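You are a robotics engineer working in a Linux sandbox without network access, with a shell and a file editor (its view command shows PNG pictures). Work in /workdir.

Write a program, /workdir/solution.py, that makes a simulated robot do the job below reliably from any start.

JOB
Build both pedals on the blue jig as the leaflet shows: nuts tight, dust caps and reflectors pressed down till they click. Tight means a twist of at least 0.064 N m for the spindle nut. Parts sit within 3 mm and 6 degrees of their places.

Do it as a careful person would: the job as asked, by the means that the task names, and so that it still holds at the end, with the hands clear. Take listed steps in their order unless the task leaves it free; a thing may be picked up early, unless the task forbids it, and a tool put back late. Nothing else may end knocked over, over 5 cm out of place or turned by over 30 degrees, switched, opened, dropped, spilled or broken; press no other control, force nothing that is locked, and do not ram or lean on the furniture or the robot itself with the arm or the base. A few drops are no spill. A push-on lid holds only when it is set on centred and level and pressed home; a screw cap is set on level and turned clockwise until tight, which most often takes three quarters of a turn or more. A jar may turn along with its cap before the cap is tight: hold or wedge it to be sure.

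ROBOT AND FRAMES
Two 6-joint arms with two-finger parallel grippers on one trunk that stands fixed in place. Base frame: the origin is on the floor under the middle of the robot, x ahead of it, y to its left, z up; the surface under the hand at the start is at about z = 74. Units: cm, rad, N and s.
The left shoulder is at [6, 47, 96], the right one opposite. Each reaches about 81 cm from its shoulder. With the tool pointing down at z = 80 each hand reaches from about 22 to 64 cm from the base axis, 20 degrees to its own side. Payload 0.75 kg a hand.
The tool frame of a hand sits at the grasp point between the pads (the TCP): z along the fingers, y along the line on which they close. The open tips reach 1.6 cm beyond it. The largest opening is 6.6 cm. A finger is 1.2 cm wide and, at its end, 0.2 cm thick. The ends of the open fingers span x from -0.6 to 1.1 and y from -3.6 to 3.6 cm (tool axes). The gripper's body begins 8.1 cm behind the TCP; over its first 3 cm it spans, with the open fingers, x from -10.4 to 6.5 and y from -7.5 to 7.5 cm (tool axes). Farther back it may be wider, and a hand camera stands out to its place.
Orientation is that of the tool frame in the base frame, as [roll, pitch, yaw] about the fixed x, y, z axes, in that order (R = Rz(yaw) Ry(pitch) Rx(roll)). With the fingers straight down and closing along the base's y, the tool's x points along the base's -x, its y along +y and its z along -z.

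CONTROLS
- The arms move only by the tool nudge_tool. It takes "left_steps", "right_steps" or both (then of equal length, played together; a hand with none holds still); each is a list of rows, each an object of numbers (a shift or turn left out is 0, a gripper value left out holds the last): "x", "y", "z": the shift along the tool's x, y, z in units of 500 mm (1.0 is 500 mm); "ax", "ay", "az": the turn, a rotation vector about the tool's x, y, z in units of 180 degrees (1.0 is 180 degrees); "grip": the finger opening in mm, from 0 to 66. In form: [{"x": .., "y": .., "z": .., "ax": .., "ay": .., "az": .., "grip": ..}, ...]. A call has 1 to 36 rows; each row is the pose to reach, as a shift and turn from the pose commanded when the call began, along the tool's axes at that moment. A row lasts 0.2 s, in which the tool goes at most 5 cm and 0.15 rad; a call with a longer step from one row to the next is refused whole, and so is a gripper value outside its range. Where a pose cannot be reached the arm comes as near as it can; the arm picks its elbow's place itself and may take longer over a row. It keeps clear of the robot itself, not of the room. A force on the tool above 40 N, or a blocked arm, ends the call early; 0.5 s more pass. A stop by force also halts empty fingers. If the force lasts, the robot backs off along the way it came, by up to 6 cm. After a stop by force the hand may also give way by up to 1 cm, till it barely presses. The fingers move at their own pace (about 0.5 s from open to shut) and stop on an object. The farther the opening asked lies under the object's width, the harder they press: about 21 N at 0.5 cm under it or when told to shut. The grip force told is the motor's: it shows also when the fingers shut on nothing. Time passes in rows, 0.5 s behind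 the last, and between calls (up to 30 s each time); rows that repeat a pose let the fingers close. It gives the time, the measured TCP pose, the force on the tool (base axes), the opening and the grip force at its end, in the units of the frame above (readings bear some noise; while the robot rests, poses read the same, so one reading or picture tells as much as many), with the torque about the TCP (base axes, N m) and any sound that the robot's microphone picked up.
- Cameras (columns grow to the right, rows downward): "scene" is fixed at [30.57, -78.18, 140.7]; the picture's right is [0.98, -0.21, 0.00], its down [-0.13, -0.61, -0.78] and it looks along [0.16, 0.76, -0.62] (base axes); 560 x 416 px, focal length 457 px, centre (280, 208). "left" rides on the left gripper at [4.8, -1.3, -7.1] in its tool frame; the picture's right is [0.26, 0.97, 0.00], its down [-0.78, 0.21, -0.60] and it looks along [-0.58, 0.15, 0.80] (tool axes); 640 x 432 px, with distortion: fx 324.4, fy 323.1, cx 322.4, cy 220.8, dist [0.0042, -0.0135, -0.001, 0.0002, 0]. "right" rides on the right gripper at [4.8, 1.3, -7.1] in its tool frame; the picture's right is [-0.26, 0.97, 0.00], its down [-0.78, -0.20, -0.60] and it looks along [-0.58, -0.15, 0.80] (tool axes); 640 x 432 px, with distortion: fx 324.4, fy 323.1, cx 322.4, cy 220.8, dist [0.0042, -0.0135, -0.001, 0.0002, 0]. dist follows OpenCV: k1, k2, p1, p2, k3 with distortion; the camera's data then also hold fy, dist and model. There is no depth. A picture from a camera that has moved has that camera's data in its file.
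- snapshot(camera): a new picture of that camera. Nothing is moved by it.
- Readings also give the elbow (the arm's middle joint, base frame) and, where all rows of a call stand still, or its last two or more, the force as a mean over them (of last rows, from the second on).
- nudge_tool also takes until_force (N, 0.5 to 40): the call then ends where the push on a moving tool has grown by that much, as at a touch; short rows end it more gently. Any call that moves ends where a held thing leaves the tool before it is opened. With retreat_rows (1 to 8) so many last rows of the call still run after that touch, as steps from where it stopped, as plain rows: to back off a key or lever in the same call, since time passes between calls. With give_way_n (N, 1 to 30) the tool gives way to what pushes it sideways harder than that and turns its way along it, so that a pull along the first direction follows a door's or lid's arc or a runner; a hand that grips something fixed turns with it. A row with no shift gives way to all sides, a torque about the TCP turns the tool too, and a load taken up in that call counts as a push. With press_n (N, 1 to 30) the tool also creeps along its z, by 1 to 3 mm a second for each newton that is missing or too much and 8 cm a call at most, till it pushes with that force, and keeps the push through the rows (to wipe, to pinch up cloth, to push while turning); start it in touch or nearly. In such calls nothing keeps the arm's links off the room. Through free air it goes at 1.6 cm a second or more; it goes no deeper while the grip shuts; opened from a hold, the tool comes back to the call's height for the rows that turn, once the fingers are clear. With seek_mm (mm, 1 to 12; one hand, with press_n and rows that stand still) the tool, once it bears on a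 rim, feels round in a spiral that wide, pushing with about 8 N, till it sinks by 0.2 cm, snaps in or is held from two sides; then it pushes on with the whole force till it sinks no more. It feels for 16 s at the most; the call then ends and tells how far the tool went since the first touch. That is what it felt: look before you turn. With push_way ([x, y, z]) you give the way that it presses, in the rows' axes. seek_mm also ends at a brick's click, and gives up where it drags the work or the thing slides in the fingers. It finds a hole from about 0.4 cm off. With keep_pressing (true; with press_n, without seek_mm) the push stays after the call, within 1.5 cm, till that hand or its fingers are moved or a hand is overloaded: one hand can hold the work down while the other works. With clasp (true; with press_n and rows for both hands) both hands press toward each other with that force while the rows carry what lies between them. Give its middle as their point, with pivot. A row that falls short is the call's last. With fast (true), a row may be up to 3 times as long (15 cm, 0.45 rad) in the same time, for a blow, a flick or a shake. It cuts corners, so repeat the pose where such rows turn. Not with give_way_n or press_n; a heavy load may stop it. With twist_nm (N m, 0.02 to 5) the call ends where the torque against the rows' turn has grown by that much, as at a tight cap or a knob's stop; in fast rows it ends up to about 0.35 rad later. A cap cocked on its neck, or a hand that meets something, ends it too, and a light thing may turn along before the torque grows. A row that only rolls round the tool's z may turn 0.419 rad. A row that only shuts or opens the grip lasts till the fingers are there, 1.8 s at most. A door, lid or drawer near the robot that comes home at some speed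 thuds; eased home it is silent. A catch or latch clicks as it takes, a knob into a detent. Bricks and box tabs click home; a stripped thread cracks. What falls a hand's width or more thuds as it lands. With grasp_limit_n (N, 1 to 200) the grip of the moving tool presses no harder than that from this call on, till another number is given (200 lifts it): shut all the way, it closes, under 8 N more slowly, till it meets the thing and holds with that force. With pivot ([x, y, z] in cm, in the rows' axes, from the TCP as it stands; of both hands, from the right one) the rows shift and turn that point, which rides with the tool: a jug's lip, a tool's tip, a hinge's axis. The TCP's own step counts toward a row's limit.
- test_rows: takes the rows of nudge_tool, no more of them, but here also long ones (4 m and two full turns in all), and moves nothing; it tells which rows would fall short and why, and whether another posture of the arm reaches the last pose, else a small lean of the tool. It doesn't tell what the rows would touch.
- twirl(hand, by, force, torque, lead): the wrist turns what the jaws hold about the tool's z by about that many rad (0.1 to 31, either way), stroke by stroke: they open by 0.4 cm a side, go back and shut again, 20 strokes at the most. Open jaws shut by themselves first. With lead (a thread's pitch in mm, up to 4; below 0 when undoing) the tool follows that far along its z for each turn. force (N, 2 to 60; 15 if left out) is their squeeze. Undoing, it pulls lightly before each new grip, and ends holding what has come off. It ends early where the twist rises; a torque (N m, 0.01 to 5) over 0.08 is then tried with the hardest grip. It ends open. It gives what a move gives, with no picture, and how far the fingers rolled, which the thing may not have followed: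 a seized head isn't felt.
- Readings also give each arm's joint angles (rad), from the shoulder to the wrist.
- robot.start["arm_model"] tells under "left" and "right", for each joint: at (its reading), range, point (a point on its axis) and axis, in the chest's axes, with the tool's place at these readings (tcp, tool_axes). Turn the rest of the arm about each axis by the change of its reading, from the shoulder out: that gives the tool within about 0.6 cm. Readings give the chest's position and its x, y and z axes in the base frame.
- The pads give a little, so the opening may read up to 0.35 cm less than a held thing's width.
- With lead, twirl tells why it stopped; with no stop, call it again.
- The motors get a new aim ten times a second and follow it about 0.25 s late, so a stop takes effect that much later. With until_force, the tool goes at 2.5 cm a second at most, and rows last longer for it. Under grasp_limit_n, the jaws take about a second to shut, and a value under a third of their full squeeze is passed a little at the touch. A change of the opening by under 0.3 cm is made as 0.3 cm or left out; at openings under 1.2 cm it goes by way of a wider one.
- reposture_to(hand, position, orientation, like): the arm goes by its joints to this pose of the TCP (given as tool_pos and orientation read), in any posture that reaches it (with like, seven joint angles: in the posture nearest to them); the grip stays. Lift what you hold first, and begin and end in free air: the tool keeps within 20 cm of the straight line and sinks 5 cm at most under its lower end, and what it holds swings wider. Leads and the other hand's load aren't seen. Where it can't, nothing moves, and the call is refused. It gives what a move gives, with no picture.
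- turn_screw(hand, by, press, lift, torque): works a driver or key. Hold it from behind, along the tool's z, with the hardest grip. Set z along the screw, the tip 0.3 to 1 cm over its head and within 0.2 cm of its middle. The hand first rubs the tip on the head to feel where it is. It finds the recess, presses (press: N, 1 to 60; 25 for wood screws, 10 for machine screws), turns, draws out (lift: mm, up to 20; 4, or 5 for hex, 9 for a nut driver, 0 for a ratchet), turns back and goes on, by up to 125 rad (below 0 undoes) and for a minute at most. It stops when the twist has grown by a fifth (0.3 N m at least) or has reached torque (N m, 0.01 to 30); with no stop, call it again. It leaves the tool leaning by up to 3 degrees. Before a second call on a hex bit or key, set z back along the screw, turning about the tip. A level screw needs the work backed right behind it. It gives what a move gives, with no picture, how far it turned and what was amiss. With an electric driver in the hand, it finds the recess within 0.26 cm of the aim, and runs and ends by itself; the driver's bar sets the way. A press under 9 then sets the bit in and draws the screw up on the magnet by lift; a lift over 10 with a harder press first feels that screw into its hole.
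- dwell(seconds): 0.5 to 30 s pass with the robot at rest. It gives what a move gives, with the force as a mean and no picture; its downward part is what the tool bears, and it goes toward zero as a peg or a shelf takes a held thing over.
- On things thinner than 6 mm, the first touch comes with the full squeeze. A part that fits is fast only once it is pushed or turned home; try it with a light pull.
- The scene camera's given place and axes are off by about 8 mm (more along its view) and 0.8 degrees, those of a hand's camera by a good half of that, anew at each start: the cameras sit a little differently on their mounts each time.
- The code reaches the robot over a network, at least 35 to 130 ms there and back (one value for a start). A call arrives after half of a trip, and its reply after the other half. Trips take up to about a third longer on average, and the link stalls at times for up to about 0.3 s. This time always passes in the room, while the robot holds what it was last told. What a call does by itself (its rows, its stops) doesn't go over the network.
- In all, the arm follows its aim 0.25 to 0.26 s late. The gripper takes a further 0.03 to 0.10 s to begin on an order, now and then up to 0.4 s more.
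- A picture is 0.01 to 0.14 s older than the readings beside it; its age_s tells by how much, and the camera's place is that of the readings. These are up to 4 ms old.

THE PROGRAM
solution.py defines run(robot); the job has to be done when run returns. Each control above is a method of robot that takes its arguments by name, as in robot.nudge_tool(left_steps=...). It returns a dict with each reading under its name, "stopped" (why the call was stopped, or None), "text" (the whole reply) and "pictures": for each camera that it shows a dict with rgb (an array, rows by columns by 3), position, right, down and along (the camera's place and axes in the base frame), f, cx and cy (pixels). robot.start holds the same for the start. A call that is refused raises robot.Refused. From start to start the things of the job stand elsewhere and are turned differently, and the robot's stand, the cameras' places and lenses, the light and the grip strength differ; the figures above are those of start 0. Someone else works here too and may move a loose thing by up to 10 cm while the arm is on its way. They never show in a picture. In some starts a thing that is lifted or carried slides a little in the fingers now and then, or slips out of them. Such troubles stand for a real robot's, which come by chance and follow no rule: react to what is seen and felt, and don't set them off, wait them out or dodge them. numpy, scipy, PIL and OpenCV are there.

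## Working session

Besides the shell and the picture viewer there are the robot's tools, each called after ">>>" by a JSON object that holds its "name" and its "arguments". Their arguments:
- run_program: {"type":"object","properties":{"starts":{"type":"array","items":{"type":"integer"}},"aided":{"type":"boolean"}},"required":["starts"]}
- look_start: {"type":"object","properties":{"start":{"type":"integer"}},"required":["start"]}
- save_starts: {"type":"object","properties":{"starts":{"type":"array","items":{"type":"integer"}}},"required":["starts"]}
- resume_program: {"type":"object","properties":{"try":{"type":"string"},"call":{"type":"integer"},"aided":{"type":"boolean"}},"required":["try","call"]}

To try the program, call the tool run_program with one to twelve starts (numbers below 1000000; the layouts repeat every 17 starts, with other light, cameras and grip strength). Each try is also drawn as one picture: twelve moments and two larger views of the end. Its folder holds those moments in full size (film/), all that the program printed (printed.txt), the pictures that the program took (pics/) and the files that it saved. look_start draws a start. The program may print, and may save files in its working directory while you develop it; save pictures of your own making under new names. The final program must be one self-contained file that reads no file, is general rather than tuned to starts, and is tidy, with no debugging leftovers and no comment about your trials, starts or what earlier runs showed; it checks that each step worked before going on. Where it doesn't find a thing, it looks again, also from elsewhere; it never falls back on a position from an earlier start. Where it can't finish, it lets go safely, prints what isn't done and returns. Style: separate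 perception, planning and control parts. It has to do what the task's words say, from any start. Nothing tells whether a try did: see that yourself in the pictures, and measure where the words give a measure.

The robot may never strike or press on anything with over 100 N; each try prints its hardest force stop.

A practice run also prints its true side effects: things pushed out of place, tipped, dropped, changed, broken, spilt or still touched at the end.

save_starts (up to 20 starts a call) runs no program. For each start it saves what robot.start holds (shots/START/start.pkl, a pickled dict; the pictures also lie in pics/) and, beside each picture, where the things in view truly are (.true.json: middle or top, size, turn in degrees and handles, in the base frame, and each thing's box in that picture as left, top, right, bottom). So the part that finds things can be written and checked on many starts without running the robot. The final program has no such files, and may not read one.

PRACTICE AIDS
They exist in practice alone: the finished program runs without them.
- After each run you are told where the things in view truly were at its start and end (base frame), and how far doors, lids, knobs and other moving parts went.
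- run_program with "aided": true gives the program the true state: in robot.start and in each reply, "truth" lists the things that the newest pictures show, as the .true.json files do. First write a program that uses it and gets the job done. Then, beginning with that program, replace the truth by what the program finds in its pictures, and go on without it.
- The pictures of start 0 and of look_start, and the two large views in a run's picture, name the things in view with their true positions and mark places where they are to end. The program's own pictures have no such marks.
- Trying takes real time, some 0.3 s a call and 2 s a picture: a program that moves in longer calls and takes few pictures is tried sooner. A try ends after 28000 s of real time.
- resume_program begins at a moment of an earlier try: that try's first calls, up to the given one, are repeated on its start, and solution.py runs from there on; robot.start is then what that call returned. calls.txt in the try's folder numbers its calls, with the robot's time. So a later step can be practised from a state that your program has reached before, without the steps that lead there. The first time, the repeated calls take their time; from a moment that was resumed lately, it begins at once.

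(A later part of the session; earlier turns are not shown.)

```bash
cd /workdir; cat src/p5_hand.py src/p6_scene.py
```

```text
# ======================================================================================
# Perception: where the hands truly are
# ======================================================================================

class Kinematics:
    """An arm's joints and its tool pose, from the shoulder. side is 1 on the left and -1 on the right."""

    UPPER, FORE, HAND = np.array([5.955, 0, 30]), 30.0, 19.973
    LOW = np.array([-2.9, -1.75, 0.42, -2.95, 0.1, -2.98])
    HIGH = np.array([2.9, 1.19, 3.0, 2.95, 2.12, 2.98])

    def __init__(self, side):
        self.sign = -side

    def forward(self, q):
        """The tool's pose, and a point on each joint's axis with that axis."""
        waist = rz(self.sign * q[0])
        elbow = waist @ ry(q[1]) @ self.UPPER
        forearm = waist @ ry(q[1] + q[2])
        wrist = elbow + self.FORE * forearm[:, 2]
        rolled = forearm @ rz(self.sign * q[3])
        axes = rolled @ ry(q[4]) @ rz(self.sign * q[5])
        points = np.array([0 * EZ, 0 * EZ, elbow, wrist, wrist, wrist])
        lines = np.array([self.sign * EZ, waist[:, 1], waist[:, 1], self.sign * forearm[:, 2], rolled[:, 1],
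                          self.sign * axes[:, 2]])
        return pose(wrist + self.HAND * axes[:, 2], axes), points, lines

    def jacobian(self, q, offset=(0, 0, 0)):
        """Shift and turn per joint of a point that rides on the tool."""
        tool, points, lines = self.forward(q)
        return np.vstack([np.cross(lines, apply(tool, offset) - points).T, lines.T])

    def solve(self, tool):
        """The joint angles, elbow up, that bring the tool to a pose or stretch the arm toward it."""
        wrist = tool[:3, 3] - self.HAND * tool[:3, 2]
        upper, crank = math.hypot(*self.UPPER), math.atan2(self.UPPER[0], self.UPPER[2])
        bend = math.acos(min(1, max(-1, (wrist @ wrist - upper ** 2 - self.FORE ** 2) / (2 * upper * self.FORE))))
        waist = math.atan2(wrist[1], wrist[0])
        lean = math.atan2(math.hypot(*wrist[:2]), wrist[2])
        lean -= math.atan2(self.FORE * math.sin(bend), upper + self.FORE * math.cos(bend))
        m = (rz(waist) @ ry(lean + bend)).T @ tool[:3, :3]
        return np.array([self.sign * waist, lean - crank, bend + crank, self.sign * math.atan2(m[1, 2], m[0, 2]),
                         math.acos(min(1, max(-1, m[2, 2]))), self.sign * math.atan2(m[2, 1], -m[2, 0])])

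    def allows(self, q):
        return bool(np.all(q > self.LOW) and np.all(q < self.HIGH))


class Links:
    """The joints' readings with their unknown offsets, as a frame of the belief."""

    def __init__(self, base, kinematics):
        self.base, self.kinematics = base, kinematics
        self.reading, self.offsets = np.zeros(6), np.zeros(6)
        self.rows = base.belief.add(self, np.array([0.8, 0.8, 0.8, 2.0, 1.5, 4.0]) * DEG)

    def correct(self, delta):
        self.offsets = self.offsets + delta

    def placed(self, delta):
        above, jacobian = self.base.placed(delta)
        tool, points, lines = self.kinematics.forward(self.reading + self.offsets + delta[self.rows])
        lines = lines @ above[:3, :3].T
        jacobian[:, self.rows] = np.vstack([np.cross(apply(above, points), lines).T, lines.T])
        return above @ tool, jacobian

    @property
    def pose(self):
        return self.base.pose @ self.kinematics.forward(self.reading + self.offsets)[0]


def camera_pose(picture):
    axes = np.column_stack([picture['right'], picture['down'], picture['along']])
    return pose(picture['position'], Rotation.from_matrix(axes).as_matrix())


class Hand:
    """The true tool, fingers and camera of one arm, as the readings and the pictures tell them."""

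    SLACK = spread(0.05, 0.12)

    def __init__(self, belief, name, start):
        self.name, self.side = name, 1 if name == 'left' else -1
        self.kinematics = Kinematics(self.side)
        self.shoulder = np.array(start['arm_model'][name]['point'][1]) + start['chest position']
        self.links = Links(Frame(belief, None, pose(self.shoulder), spread(0.4, 0.4)), self.kinematics)
        self.flange = Frame(belief, self.links, pose(), spread(0.1, 0.2))
        self.tool = Frame(belief, self.flange, pose(), self.SLACK)
        self.mount = inverse(self._reading(start)) @ camera_pose(start['pictures'][name])
        self.camera = Frame(belief, self.tool, self.mount, spread(0.4, 0.4))
        self.fingers = [Thing(belief, 'finger', finger_shape(s), self.tool, pose(), spread(0, 0)) for s in (-1, 1)]
        self.read_pose, self.gap, self.squeeze, self.force = self._reading(start), 0.0, 0.0, np.zeros(3)
        self.read(start)

    def _reading(self, reply):
        return pose(reply[self.name + '_tool_pos'], Rotation.from_euler('xyz', reply[self.name + '_orientation']).as_matrix())

    def read(self, reply):
        self.gap, self.squeeze = reply[self.name + '_finger_gap'], reply[self.name + '_gripper_force']
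        self.force = np.array(reply[self.name + '_ft_force'], float)
        for finger, s in zip(self.fingers, (-1, 1)):
            finger.reset(self.tool, pose(EY * s * self.gap / 2), spread([0, 0.02, 0], 0))
        self.moved_to(self._reading(reply))

    def moved_to(self, reading):
        """Takes a new reading; what the last pictures told about the slack fades with the way gone."""
        way = np.linalg.norm(reading[:3, 3] - self.read_pose[:3, 3]) / 25 + 0.002
        way += np.linalg.norm(turn_vector(reading[:3, :3] @ self.read_pose[:3, :3].T))
        keep, tool = math.exp(-way), self.tool
        tool.local = pose(keep * tool.local[:3, 3], turn(keep * turn_vector(tool.local[:3, :3])))
        tool.belief.cov[tool.rows] *= keep
        tool.belief.cov[:, tool.rows] *= keep
        tool.loosen(self.SLACK * math.sqrt(1 - keep ** 2))
        self.read_pose = reading
        self.links.reading = self.kinematics.solve(shifted(reading, -self.shoulder))

    @property
    def joints(self):
        return self.links.reading

    def joints_for(self, tool):
        """The readings at which the true tool has a pose."""
        local = inverse(self.links.base.pose) @ tool @ inverse(self.flange.local @ self.tool.local)
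        return self.kinematics.solve(local) - self.links.offsets

    def tool_at(self, joints):
        local = self.kinematics.forward(joints + self.links.offsets)[0]
        return self.links.base.pose @ local @ self.flange.local @ self.tool.local

    def reaches(self, tool):
        return self.kinematics.allows(self.joints_for(tool))


# ======================================================================================
# Perception: finding the things
# ======================================================================================

PALETTE = ('table', 'wood', 'jig', 'green', 'orange', 'black', 'white')
TELLTALE = {'body': 'green', 'cap': 'black', 'seal': 'black', 'reflector': 'orange'}
TABLE_AREA = np.array([[18.0, -61.0], [92.0, 61.0]])


class Mishap(Exception):
    """A step went wrong; the text says how."""


def grown(mask, pixels):
    return cv2.dilate(mask.astype(np.uint8), np.ones((2 * pixels + 1,) * 2, np.uint8)) > 0


def on_table(points):
    return np.all((points[..., :2] > TABLE_AREA[0]) & (points[..., :2] < TABLE_AREA[1]), axis=-1)


class HandView(View):
    """A picture by a hand's camera, with the colour class of each pixel and what the fingers leave free."""

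    def __init__(self, picture, hand, things):
        super().__init__(picture, hand.camera, things + hand.fingers)
        self.hand, self.reading = hand, camera_pose(picture) @ inverse(hand.mount)
        self.recall()
        self.fit(hand.fingers)

    def recall(self):
        """Puts the hand back, in the belief, to where it took this picture."""
        self.hand.moved_to(self.reading)
        return self

    def free(self):
        covered = sum(self.silhouette(finger.shape.solids, finger.pose) for finger in self.hand.fingers)
        return ~grown(covered, 8)

    def classes(self):
        """Each pixel's place in the palette; the table tells the light's colour."""
        smooth = cv2.GaussianBlur(self.features, (0, 0), 0.8)
        table = self.free & (np.abs(smooth - NOMINAL[COLOUR_ID['table']]) < [0.45, 0.12, 0.17]).all(2)
        if table.mean() > 0.03:
            smooth -= (np.median(smooth[table], axis=0) - NOMINAL[COLOUR_ID['table']]) * [1, 0.6, 0.6]
        errors = [np.square(smooth - NOMINAL[COLOUR_ID[name]]) @ np.float32([0.3, 1, 1]) for name in PALETTE]
        return np.argmin(errors, axis=0)

    def coloured(self, name):
        return self.free & (self.classes == PALETTE.index(name))

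    def strange(self, kind):
        """The pixels that no known thing explains and that may show a part of a kind, and all it may show in."""
        known = np.zeros(self.free.shape, np.uint8)
        for thing in self.things:
            self.silhouette(thing.shape.solids[thing.name == 'tray':], thing.pose, known)
        unknown = self.free & ~grown(known, 3)
        if kind in TELLTALE:
            return unknown & self.coloured(TELLTALE[kind]), unknown
        contrast = cv2.GaussianBlur(self.features - colour_features(cv2.medianBlur(self.rgb, 51)), (0, 0), 0.8)
        return unknown & (np.linalg.norm(contrast, axis=2) > 0.13), unknown


def best_patch(views, colour, level, patch, rim, yaws, allowed=lambda places: True):
    """The pose on the table at which a patch of a colour, with other colours in a rim round it, fits the views best.
    Patch and rim are rectangles given by two corners."""
    cell = 0.5
    grid = np.stack(np.meshgrid(*(np.arange(low, high, cell) for low, high in TABLE_AREA.T), [level], indexing='ij'), -1)[:, :, 0]
    votes, seen = np.zeros(grid.shape[:2]), np.zeros(grid.shape[:2])
    for view in views:
        pixels = view.recall().pixels(grid).astype(np.float32)
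        visible, coloured = (cv2.remap(mask.astype(np.uint8), pixels, None, cv2.INTER_NEAREST)
                             for mask in (view.free, view.coloured(colour)))
        votes, seen = votes + 2.0 * coloured - visible, seen + visible
    span = np.arange(-50, 51) * cell
    best = (-np.inf, None)
    for yaw in yaws:
        local = np.stack(np.meshgrid(span, span, indexing='ij'), -1) @ rz(yaw)[:2, :2]
        inner, outer = (np.all((local > corners[0]) & (local < corners[1]), axis=2) for corners in (patch, rim))
        score = cv2.filter2D(votes / (seen + 0.5), -1, 2.0 * inner - outer, borderType=cv2.BORDER_CONSTANT)
        place = np.unravel_index(np.argmax(np.where(allowed(grid), score, -np.inf)), score.shape)
        best = max(best, (score[place] / outer.sum(), pose(grid[place], rz(yaw))), key=lambda pair: pair[0])
    return best


class Part(Thing):
    """A part of a pedal. Its state is 'lost', 'free', 'held' or 'built'."""

    def __init__(self, belief, kind):
        super().__init__(belief, kind, SHAPES[kind], None, pose(), spread(0, 0))
        self.state, self.holder = 'lost', None


class Scene:
    """The hands, the fixed things and the parts, as far as they are known."""

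    def __init__(self, robot):
        self.robot, self.belief = robot, Belief()
        self.hands = [Hand(self.belief, name, robot.start) for name in ('left', 'right')]
        self.jig = Thing(self.belief, 'jig', jig_shape(), None, pose(), spread(0, 0))
        self.leaflet = Thing(self.belief, 'leaflet', leaflet_shape(), None, pose(), spread(0, 0))
        self.trays = {side: Thing(self.belief, 'tray', tray_shape(side), None, pose(), spread(0, 0)) for side in (1, -1)}
        self.kits = {side: [Part(self.belief, name.strip(' 12')) for name in (*TRAY_PLACES, 'body', 'cap')] for side in (1, -1)}
        self.parts = self.kits[1] + self.kits[-1]
        self.fixed = []

    @property
    def things(self):
        return self.fixed + [part for part in self.parts if part.state != 'lost']

    def view(self, hand):
        return HandView(self.robot.snapshot(camera=hand.name)['pictures'][hand.name], hand, self.things)

    def group(self, base):
        """A fixed thing with the parts that stand in it."""
        def root(frame):
            return root(frame.parent) if frame.parent else frame
        return [thing for thing in self.things if root(thing) is base]

    def anchor(self, view, skip=()):
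        """Fits the jig and the trays with what they hold, which also tells where the hand is."""
        supports = [(view.fit([thing for thing in self.group(base) if thing not in skip]), view.count)
                    for base in (self.jig, *self.trays.values())]
        return sum(support * count for support, count in supports) / (sum(count for _, count in supports) + 1)

    def lay_out(self, views):
        """Finds the jig, the trays with their parts and the leaflet in views from above; tells whether it did."""
        rough = spread([1.0, 1.0, 0.01], [0.01, 0.01, 3])
        score, place = best_patch(views, 'jig', TABLE + JIG_TOP, ((-1.8, -9.2), (1.8, 9.2)), ((-4, -12), (4, 12)),
                                  np.arange(-88, 90, 4) * DEG)
        self.jig.reset(None, shifted(place, -JIG_TOP * EZ), rough)
        for side, tray in self.trays.items():
            found, place = best_patch(views, 'wood', TABLE + TRAY_HEIGHT, ((-11.5, -12.5), (11.5, 12.5)), ((-14, -15), (14, 15)),
                                      np.arange(-45, 46, 3) * DEG, lambda at: side * (at[..., 1] - self.jig.position[1]) > 5)
            tray.reset(None, place @ pose(-tray.shape.centres[0] * [1, 1, 0]), rough)
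            score = min(score, found)
            for part, at in zip(self.kits[side], TRAY_PLACES.values()):
                yaw = {'nut': 30, 'reflector': 90}.get(part.name, 0) * DEG
                part.reset(tray, pose(np.multiply(at, [1, side, 1]), rz(yaw)), spread([0.06, 0.06, 0.02], [0.5, 0.5, 2]))
                part.state = 'free'
        if score < 0.15:
            return False
        self.fixed = [self.jig, *self.trays.values()]
        for view in views:
            view.things = self.things + view.hand.fingers
        views = sorted(views, key=lambda view: -np.sum(view.coloured('wood')) - 4 * np.sum(view.coloured('jig')))
        supports = [self.anchor(view.recall()) for view in views]
        _, place = best_patch(views, 'white', TABLE, ((0, -21), (5, 21)), ((-3, -23), (5, 23)), np.arange(-30, 31, 3) * DEG,
                              lambda at: at[..., 0] > self.jig.position[0] + 5)
        self.leaflet.reset(None, place, rough)
        self.fixed.append(self.leaflet)
        for view in views:
            view.things = self.things + view.hand.fingers
            view.recall().fit([self.leaflet])
        return np.median(supports) > 0.5

    def level_at(self, points):
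        """The height of the table, tray or jig under each point."""
        levels = np.full(len(points), TABLE)
        for thing, solid in ((self.trays[1], 0), (self.trays[-1], 0), (self.jig, 0), (self.jig, 1)):
            corners, local = thing.shape.solids[solid], apply(inverse(thing.pose), points)
            over = np.all((local > corners.min(0))[:, :2] & (local < corners.max(0))[:, :2], axis=1)
            levels[over] = thing.position[2] + corners[:, 2].max()
        return levels

    def _guesses(self, view, part, blob, unknown):
        """Resting poses of a part whose silhouettes cover a blob, each with its overlap."""
        def middle(mask):
            moments = cv2.moments(mask.astype(np.uint8), True)
            return np.array([moments['m10'], moments['m01']]) / max(moments['m00'], 1)

        shape, pixel, area, guesses = part.shape, middle(blob), blob.sum(), []
        for (name, (axes, height)), rise in itertools.product(RESTS[part.name].items(), (0, 0.5, TRAY_HEIGHT, JIG_TOP)):
            centre = view.on_level(pixel, TABLE + rise + height + (axes @ shape.middle)[2])
            around = centre + 0.3 * shape.radius * np.array([0 * EX, EX, -EX, EY, -EY])
            if not on_table(centre) or np.abs(self.level_at(around) - TABLE - rise).min() > 0.2:
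                continue
            lying = abs(axes[2, 2]) < 0.5
            for yaw in np.arange(0, 360 if lying else {'body': 180, 'nut': 60}.get(part.name, 1), 15) * DEG:
                place = pose(centre - rz(yaw) @ axes @ shape.middle, rz(yaw) @ axes)
                covered = view.silhouette(shape.solids, place) & unknown
                if 0.3 * area < covered.sum() < 3 * area:
                    place = shifted(place, centre - view.on_level(middle(covered), centre[2]))
                    whole = view.silhouette(shape.solids, place)
                    shared = np.sum(whole & blob)
                    overlap = shared / (np.sum(whole & unknown) + area - shared)
                    guesses.append((overlap * min(1, 1.5 * shared / max(whole.sum(), 1)), name, place))
        return sorted(guesses, key=lambda guess: -guess[0])

    def spot(self, part, views, near=None):
        """Looks for a lost part among what the views leave unexplained; tells whether it was found."""
        part.state, blobs = 'lost', []
        for view in views:
            view.things = self.things + view.hand.fingers
            mask, unknown = view.recall().strange(part.name)
            count, labels, sizes, centres = cv2.connectedComponentsWithStats(grown(mask, 2).astype(np.uint8))
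            for k in range(1, count):
                at = view.on_level(centres[k], TABLE + 1)
                size = sizes[k, 2:4].max() * np.linalg.norm(at - view.camera.position) / view.focal[0] / part.shape.radius
                if 0.9 < size < 4.5 and (near is None or np.linalg.norm((at - near)[:2]) < 25):
                    guesses = self._guesses(view, part, mask & (labels == k), unknown)
                    blobs += [(guesses, view)] if guesses and guesses[0][0] > 0.35 else []
        for guesses, view in sorted(blobs, key=lambda blob: -blob[0][0][0])[:6]:
            if self._place(part, view.recall(), [place for _, _, place in guesses[:4]]):
                for other in views:
                    other.things = self.things + other.hand.fingers
                    if other is not view:
                        other.recall().fit([part])
                return True
        return False

    def _place(self, part, view, places):
        """Takes the best fitting of some poses for a part, level or leaning; tells whether one fits."""
        def support(guess):
            part.reset(None, *guess)
            return view.match([part])[0]

        view.things = self.things + [part] + view.hand.fingers
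        level = [(place, spread([0.4, 0.4, 0.04], [1, 1, 8])) for place in places]
        leaning = [(place, spread([0.5, 0.5, 0.4], 12)) for place in places[:2]]
        scores = [support(guess) for guess in level]
        scores += [support(guess) - 0.08 for guess in leaning] if max(scores) < 0.8 else []
        part.reset(None, *(level + leaning)[np.argmax(scores)])
        if view.fit([part], 0.58) >= 0.58:
            part.state, part.holder = 'free', None
        return part.state == 'free'
```

```bash
cd /workdir; cat src/p7_arm.py dev/rec.py dev/lib.py dev/vs.py dev/t2.py dev/s0.py dev/gm.py mk.sh
```

```text
# ======================================================================================
# Control: moving one soft arm
# ======================================================================================

def blend(start, end, share):
    """The pose that lies a share of the way from start to end."""
    rotation = turn(share * turn_vector(end[:3, :3] @ start[:3, :3].T)) @ start[:3, :3]
    return pose(start[:3, 3] + share * (end[:3, 3] - start[:3, 3]), rotation)


def steps_between(start, end, shift, angle):
    far = np.linalg.norm(end[:3, 3] - start[:3, 3]) / shift
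    return max(1, math.ceil(max(far, np.linalg.norm(turn_vector(end[:3, :3] @ start[:3, :3].T)) / angle)))


class Arm:
    """Moves a hand. Every joint trails its command by its sag and friction, so the command leads it by that much."""

    STIFFNESS = np.array([260.0, 260.0, 285.0, 77.0, 120.0, 10.0])

    def __init__(self, robot, hand):
        self.robot, self.hand, self.kinematics = robot, hand, hand.kinematics
        self.command = hand.read_pose
        self.heading = np.zeros(6)
        self.learned = {-1: np.zeros(6), 1: np.zeros(6)}
        self.reply = {}

    def _band(self, q, heading):
        """The lead at which each joint starts to move in its heading; for a heading of 0, its sag."""
        _, points, lines = self.kinematics.forward(q)
        centres = np.array([points[2] / 2, (points[2] + points[3]) / 2, points[3] + 8 * self.kinematics.sign * lines[5]])
        shoulder = np.sum(np.cross(centres, -EZ) @ lines[1]) * 0.088
        elbow = np.sum(np.cross(centres[1:] - points[2], -EZ) @ lines[2]) * 0.088
        sag = np.array([0, -2.4 - 2.25 * shoulder, -1.6 * elbow, 0, -3.5, 0]) / 1000
        friction = np.array([3, 6.5 + abs(shoulder), 6, 0.5, 0.7, 1]) / 1000
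        ahead, back = (1 + heading) / 2, (1 - heading) / 2
        return sag + heading * friction + ahead * self.learned[1] + back * self.learned[-1]

    def _send(self, commands, grip, options):
        """Plays joint commands as rows; tells whether the call ran to its end."""
        poses = [self.command]
        for q in commands:
            last, target = poses[-1], shifted(self.kinematics.forward(q)[0], self.hand.shoulder)
            count = steps_between(last, target, 4.8, 0.145)
            poses += [blend(last, target, (k + 1) / count) for k in range(count)]
        for first in range(1, len(poses), 36):
            rows = []
            for target in poses[first:first + 36]:
                local = inverse(self.command) @ target
                values = np.concatenate([local[:3, 3] / 50, turn_vector(local[:3, :3]) / math.pi])
                rows.append(dict(zip(('x', 'y', 'z', 'ax', 'ay', 'az'), map(float, values))))
                if grip is not None:
                    rows[-1]['grip'] = float(np.clip(10 * grip, 0, 66))
            self.reply = self.robot.nudge_tool(**{self.hand.name + '_steps': rows}, **options)
            self.hand.read(self.reply)
            self.command = target
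            if self.reply['stopped'] or any('out of reach' in key for key in self.reply):
                self._take_up_command()
                return False
        return True

    def _take_up_command(self):
        """After a call that ended early the command is unknown, so it is set anew where the arm stands."""
        self.heading = np.zeros(6)
        self.swing_command(self.hand.joints + self._band(self.hand.joints, self.heading))

    def swing_command(self, q):
        target = shifted(self.kinematics.forward(q)[0], self.hand.shoulder)
        self.reply = self.robot.reposture_to(
            hand=self.hand.name, position=target[:3, 3].tolist(), like=np.insert(q, 2, 0.0).tolist(),
            orientation=Rotation.from_matrix(target[:3, :3]).as_euler('xyz').tolist())
        self.hand.read(self.reply)
        self.command = target

    def follow(self, path, grip=None, rest=1, free=True, push=0, **options):
        """Takes the joints through a path of readings; in free air it learns from where they end."""
        start = previous = self.hand.joints
        commands = []
        for q in path:
            self.heading = np.where(np.abs(q - previous) > 2e-4, np.sign(q - previous), self.heading)
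            commands.append(q + self._band(q, self.heading) + push)
            previous = q
        done = self._send(commands + commands[-1:] * rest, grip, options)
        if done and free:
            miss = np.clip(previous - self.hand.joints, -0.01, 0.01) * ((self.hand.joints - start) * self.heading > 0.01)
            for way in (-1, 1):
                self.learned[way] += np.where(self.heading == way, miss * [0.1, 0.3, 0.1, 0.03, 0.05, 0.03], 0)
        return done

    @property
    def commanded(self):
        return self.kinematics.solve(shifted(self.command, -self.hand.shoulder))

    def line(self, target, step=2.5):
        """Joint readings along the straight way of the true tool to a pose."""
        start = self.hand.tool.pose
        count = steps_between(start, target, step, step * 0.045)
        return [self.hand.joints_for(blend(start, target, (k + 1) / count)) for k in range(count)]

    def arc(self, joints):
        """Joint readings along the way on which all joints turn evenly to others."""
        start = self.hand.joints
        count = math.ceil(np.abs(joints - start) @ [14, 12, 10, 6, 7, 6] + 0.01)
        return [start + (joints - start) * (k + 1) / count for k in range(count)]

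    def move(self, target, step=2.5, **options):
        return self.follow(self.line(target, step), **options)

    def grip(self, opening, rows=1, **options):
        """Opens or shuts the fingers while the arm keeps its command."""
        return self._send([self.commanded] * rows, opening, options)

    def edge(self, point, across, down=0.0, wiggle=0.0):
        """One small step of a point of the tool, on top of the command. Waist and wrist take it across,
        since they have little friction; the whole arm takes it down."""
        q, command = self.hand.joints, self.commanded
        jacobian = self.kinematics.jacobian(q, point)

        def sideways(shift):
            columns = jacobian[:2] * [1, 0, 0.15, 0.4, 1, 0]
            return columns.T @ np.linalg.solve(columns @ columns.T + np.eye(2), shift) * [1, 0, 0.15, 0.4, 1, 0]

        step = sideways(across)
        if down:
            sink = np.linalg.solve(jacobian.T @ jacobian + 0.002 * np.eye(6), -down * jacobian[2])
            self.heading = np.sign(sink)
            slack = (self._band(q, self.heading) - (command - q))[1] * self.heading[1]
            step += sink + np.eye(6)[1] * max(slack - 0.004, 0) * self.heading[1]
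        loop = [sideways(wiggle * np.array([math.cos(a), math.sin(a)])) for a in np.arange(6) * math.pi / 3] if wiggle else []
        return self._send([command + step + extra for extra in loop + [0]], None, {})

    def pressing(self, point):
        """How far the command lies below a point of the tool, beyond what sag and friction take."""
        q = self.hand.joints
        return -self.kinematics.jacobian(q, point)[2] @ (self.commanded - q - self._band(q, self.heading))




# ---- development only ----
import pickle, time, sys, types, os
class Recorder:
    def __init__(s, robot, first=0): s.r, s.start, s.Refused, s.log, s.first = robot, robot.start, robot.Refused, [('start', {}, robot.start)], first
    def __getattr__(s, name):
        if name.startswith('__'): raise AttributeError(name)
        def call(**kw):
            out = getattr(s.r, name)(**kw); s.log.append((name, kw, out))
            if out.get('stopped'): print('   #%d STOP %s' % (s.count, out['stopped']))
            for k in out:
                if 'sound' in k or 'hear' in k or 'reach' in k or 'microphone' in k: print('   #%d %s: %s' % (s.count, k, out[k]))
            return out
        return call
    @property
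    def count(s): return s.first + len(s.log) - 1
    def save(s): s.log[0][1]['first'] = s.first; pickle.dump(s.log, open('rec.pkl', 'wb'))
np.set_printoptions(suppress=True, precision=2, linewidth=200)
class _P(pickle.Pickler):
    def persistent_id(s, o):
        if isinstance(o, Recorder): return 'robot'
        if isinstance(o, type) and globals().get(o.__name__) is o and o.__module__ == Belief.__module__: return 'class ' + o.__name__
        for k, v in SHAPES.items():
            if o is v: return 'shape ' + k
def checkpoint(name, robot, state):
    with open(f'ck_{name}.pkl', 'wb') as f: pickle.dump(robot.count, f); _P(f).dump(state)
    print(f'== checkpoint {name} call {robot.count}')
def restore(path, robot):
    class U(pickle.Unpickler):
        def persistent_load(s, k): return robot if k == 'robot' else globals()[k[6:]] if k.startswith('class') else SHAPES[k[6:]]
    with open(path, 'rb') as f:
        n = pickle.load(f)
        if robot is not None: robot.first = n
        w = U(f).load()
    if hasattr(w, 'h2'):
        w.jig.shape, w.tray.shape = jig_shape(), tray_shape(1)
        for hh in (w.h, w.h2):
            for t, k in zip(hh.fingers, (-1, 1)): t.shape = finger_shape(k)
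    return w
def draw(view, name, wire=()):
    sc = 2; im = cv2.resize(((view.rgb / 255.) ** 0.75 * 255).astype(np.uint8), None, fx=sc, fy=sc, interpolation=cv2.INTER_CUBIC); zero = view.belief.zero()
    for o in view.outlines(list(wire), zero, 4.0) if wire else []:
        for p in view._motion(o, zero)[0]: cv2.circle(im, tuple((((p + .5) * sc - .5) * 16).astype(int).tolist()), 12, (0, 255, 255), -1, cv2.LINE_AA, 4)
    os.makedirs('v', exist_ok=True); cv2.imwrite(f'v/{name}.jpg', im[..., ::-1])
import sys, pickle, json, glob, time
for _f in sorted(glob.glob('/workdir/src/p*.py')): exec(compile(open(_f).read(), _f, 'exec'))
np.set_printoptions(suppress=True, precision=3, linewidth=200)
def given(pic): return pose(pic['position'], Rotation.from_matrix(np.column_stack([pic['right'], pic['down'], pic['along']])).as_matrix())
def shots_of(run):
    L = pickle.load(open(f'/workdir/runs/{run}/log.pkl', 'rb'))
    return [dict(e, pic=e['pictures'][e['side']]) for e in L if 'p' in e]
def overlay(view, outlines=None, delta=None, scale=2, crop=None, wire=()):
    delta = view.belief.zero() if delta is None else delta
    im = cv2.resize(((view.rgb / 255.) ** 0.75 * 255).astype(np.uint8), None, fx=scale, fy=scale, interpolation=cv2.INTER_CUBIC)
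    for t in wire:
        cam = view.camera.placed(delta)[0]; loc = inverse(cam) @ t.placed(delta)[0]
        for e in t.shape.visible_edges(inverse(loc)[:3, 3]):
            P = apply(loc, t.shape.points[t.shape.ends[e]]); P = P[0] + np.linspace(0, 1, 12)[:, None] * (P[1] - P[0]); P = P[P[:, 2] > 1]
            if len(P) > 1: cv2.polylines(im, [(((view.project(P) + .5) * scale - .5).clip(-9000, 9000) * 16).astype(np.int32)], False, (0, 255, 255), 1, cv2.LINE_AA, 4)
    for o in outlines or []:
        px = view._motion(o, delta)[0]
        for p, s, r in zip(px, o.strengths, o.residuals):
            c = (0, 255, 0) if s > .25 and abs(r) < .7 else (255, 255, 0) if s > .25 and abs(r) < 1.5 else (255, 0, 255) if s > .25 else (255, 0, 0)
            cv2.circle(im, tuple((((p + .5) * scale - .5) * 16).astype(int).tolist()), 16, c, -1, cv2.LINE_AA, 4)
    if crop: x, y, w, h = crop; im = im[y * scale:(y + h) * scale, x * scale:(x + w) * scale]
    return im
def sheet(ims, cols, out='/workdir/tmp/a.png', labels=None):
    h, w = max(i.shape[0] for i in ims), max(i.shape[1] for i in ims)
    W = np.zeros((h * ((len(ims) + cols - 1) // cols), w * cols, 3), np.uint8)
    for j, im in enumerate(ims):
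        im = np.ascontiguousarray(im)
        if labels: cv2.putText(im, str(labels[j]), (4, 14), cv2.FONT_HERSHEY_SIMPLEX, .45, (255, 255, 0), 1, cv2.LINE_AA)
        W[j // cols * h:j // cols * h + im.shape[0], j % cols * w:j % cols * w + im.shape[1]] = im
    cv2.imwrite(out, W[..., ::-1])
"""vs.py RUN cols scale name[:x,y,w,h] ...   (crop in picture px; 'r' prefix = raw picture)"""
import sys, cv2, numpy as np, glob
import os
if os.path.exists('/workdir/tmp/a.png'): os.remove('/workdir/tmp/a.png')
run = sorted(glob.glob(f'/workdir/runs/{sys.argv[1]}*'))[-1]; cols, sc = int(sys.argv[2]), float(sys.argv[3]); ims = []; crop = None
import pickle
def raw(i, L=[]):
    if not L: L += pickle.load(open(f'{run}/rec.pkl', 'rb'))
    first = L[0][1].get('first', 0); return list(L[i - first][2]['pictures'].values())[0]['rgb'][..., ::-1]
for a in sys.argv[4:]:
    n, *c = a.split(':'); crop = list(map(int, c[0].split(','))) if c and c[0] else None if c else crop
    if n[0] == 'r':
        im = raw(int(n[1:])); im = ((im / 255.) ** .7 * 255).astype(np.uint8); k = 1
    else: im = cv2.imread(f'{run}/v/{int(n):03d}.jpg'); k = 2
    if crop: x, y, w, h = crop; im = im[y * k:(y + h) * k, x * k:(x + w) * k]
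    im = cv2.resize(im, None, fx=sc / k, fy=sc / k, interpolation=cv2.INTER_CUBIC if sc > k else cv2.INTER_AREA)
    cv2.putText(im, n, (3, 13), 0, .45, (0, 255, 255), 1, 16); ims.append(im)
h, w = max(i.shape[0] for i in ims), max(i.shape[1] for i in ims)
W = np.zeros((h * ((len(ims) + cols - 1) // cols), w * cols, 3), np.uint8)
for j, im in enumerate(ims): W[j // cols * h:j // cols * h + im.shape[0], j % cols * w:j % cols * w + im.shape[1]] = im
cv2.imwrite('/workdir/tmp/a.png', W)
import sys; sys.path.insert(0,'dev')
from lib import *
class Fake:
    def __init__(s,L): s.start=L[0][2]; s.L=L
def load(run):
    L=pickle.load(open(f'runs/{run}/rec.pkl','rb')); sc=Scene(Fake(L)); views=[]
    for n,k,o in L[1:]:
        if n=='snapshot' and k['camera']!='scene': h=sc.hands[k['camera']=='right']; views.append(HandView(o['pictures'][h.name],h,[]))
        elif n!='snapshot': [h.read(o) for h in sc.hands]
    truth={}
    for n,k,o in L:
        for t in o.get('truth',[]): truth[t['name'],round(t['centre'][0]),round(t['centre'][1])]=t
    return sc,views,list(truth.values())
def report(sc,truth,kinds):
    for p in sc.parts:
        if p.name not in kinds: continue
        c=apply(p.pose,p.shape.middle); T=[t for t in truth if t['name'].endswith(p.name)]; t=min(T,key=lambda t:np.linalg.norm(c-t['centre']))
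        print('  ',p.name,p.state,c.round(1),'err',(c-t['centre']).round(2),'tilt',round(angle_between(p.axis,EZ)/DEG),t['tilt'],'yaw',round(math.atan2(p.pose[1,0],p.pose[0,0])/DEG),t['yaw'])
if __name__=='__main__':
  for n in sys.argv[2:]:
    t0=time.time(); sc,views,truth=load(f'{sys.argv[1]}_start{n}'); ok=sc.lay_out(views); t1=time.time()
    for p in sc.parts:
        if p.state=='lost': sc.spot(p,views)
    print(n,ok,'jig',sc.jig.position[:2],round(math.atan2(sc.jig.pose[1,0],sc.jig.pose[0,0])/DEG,1),'leaf',sc.leaflet.position[:2],round(t1-t0),round(time.time()-t1)); report(sc,truth,('spindle','body','cap'))
    sheet([overlay(v.recall(),scale=1,wire=sc.things+v.hand.fingers) for v in views],3)
def tool_axes(azimuth, tilt, roll): return rz(azimuth) @ ry(math.pi - tilt) @ rz(roll)
def run(robot):
    robot = Recorder(robot); b = Belief(); arms = [Arm(robot, Hand(b, n, robot.start)) for n in ('left', 'right')]
    def go(a, x, y, z, daz, tilt, roll):
        h = a.hand; az = math.atan2(y * h.side - h.shoulder[1], x - h.shoulder[0]) + daz * DEG * h.side
        q = h.joints_for(pose([x, y * h.side, z], tool_axes(az, tilt * DEG, roll * DEG))); assert h.kinematics.allows(q), q
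        a.follow(a.arc(q), grip=0)
    try:
        for a in arms: go(a, 32, 52, 102, 0, 0, 0)
        for a in arms:
            for p in ((34, 42, 102, 0, 0, 0), (35, 24, 102, 15, 0, 0), (34, 8, 100, 30, 0, 0), (46, 4, 100, 25, 35, 180), (50, 22, 101, 20, 35, 180), (50, 42, 101, 15, 35, 180)):
                go(a, *p); robot.snapshot(camera=a.hand.name)
            go(a, 32, 52, 102, 15, 0, 180)
        robot.snapshot(camera='scene')
    finally: robot.save()
import sys; sys.path.insert(0,'dev')
from lib import *
def gripper(side):
    cam=[(x,y,z) for y in (-2.3,2.3) for x,z in ((-10.5,-9.4),(-6.4,-11.3),(-11.7,-12.0),(-7.6,-13.9))]
    mount=[(x,y,z) for y in (-2,2) for x,z in ((-7,-11.5),(-7.6,-13.9),(-2.5,-11.5),(-2.5,-15))]
    return Shape([box((-3.2,2.9),7.6,(-11.1,-8.1),'black'),box(3,4,(-20,-11.1),'black'),(np.array(cam,float),'black'),(np.array(mount,float),'black'),
                  box((3.9,6.5),(-1.3*side-1.2,-1.3*side+1.2),(-9.3,-6.7),'black')])
out=[]
for n,name in ((4,'left'),(4,'right'),(7,'left'),(13,'right'),(11,'left'),(0,'right'),(2,'left'),(12,'right')):
    s=pickle.load(open(f'shots/{n}/start.pkl','rb')); b=Belief(); h=Hand(b,name,s); pic=s['pictures']['scene']
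    g=Thing(b,'g',gripper(h.side),h.tool,pose(),spread(0,0)); cam=Frame(b,None,camera_pose(pic),spread(.8,.8))
    v=View(pic,cam,[g,*h.fingers]); print(n,v.fit(h.fingers,0.2))
    c=v.pixels(apply(h.tool.pose,[-2,0,-8])); d=np.linalg.norm(cam.position-h.tool.position); r=int(15*pic['f']/d*1.1); sc=480/(2*r)
    M=np.array([[sc,0,240-sc*c[0]],[0,sc,240-sc*c[1]]]); im=cv2.warpAffine(((pic['rgb']/255.)**.55*255).astype(np.uint8),M,(480,480),flags=cv2.INTER_CUBIC)
    for t in [g,*h.fingers]:
        for e in t.shape.visible_edges(apply(inverse(t.pose),cam.position)):
            p=v.pixels(apply(t.pose,t.shape.points[t.shape.ends[e]]))@M[:,:2].T+M[:,2]; cv2.line(im,*[tuple(x) for x in p.astype(int).tolist()],(255,255,0),1,cv2.LINE_AA)
    out.append(im)
cv2.imwrite('tmp/a.png',np.vstack([np.hstack(out[:4]),np.hstack(out[4:])])[...,::-1])
#!/bin/bash
cd /workdir; cat src/p*.py dev/rec.py "$@" > solution.py; python -c "import ast;ast.parse(open('solution.py').read())"
```

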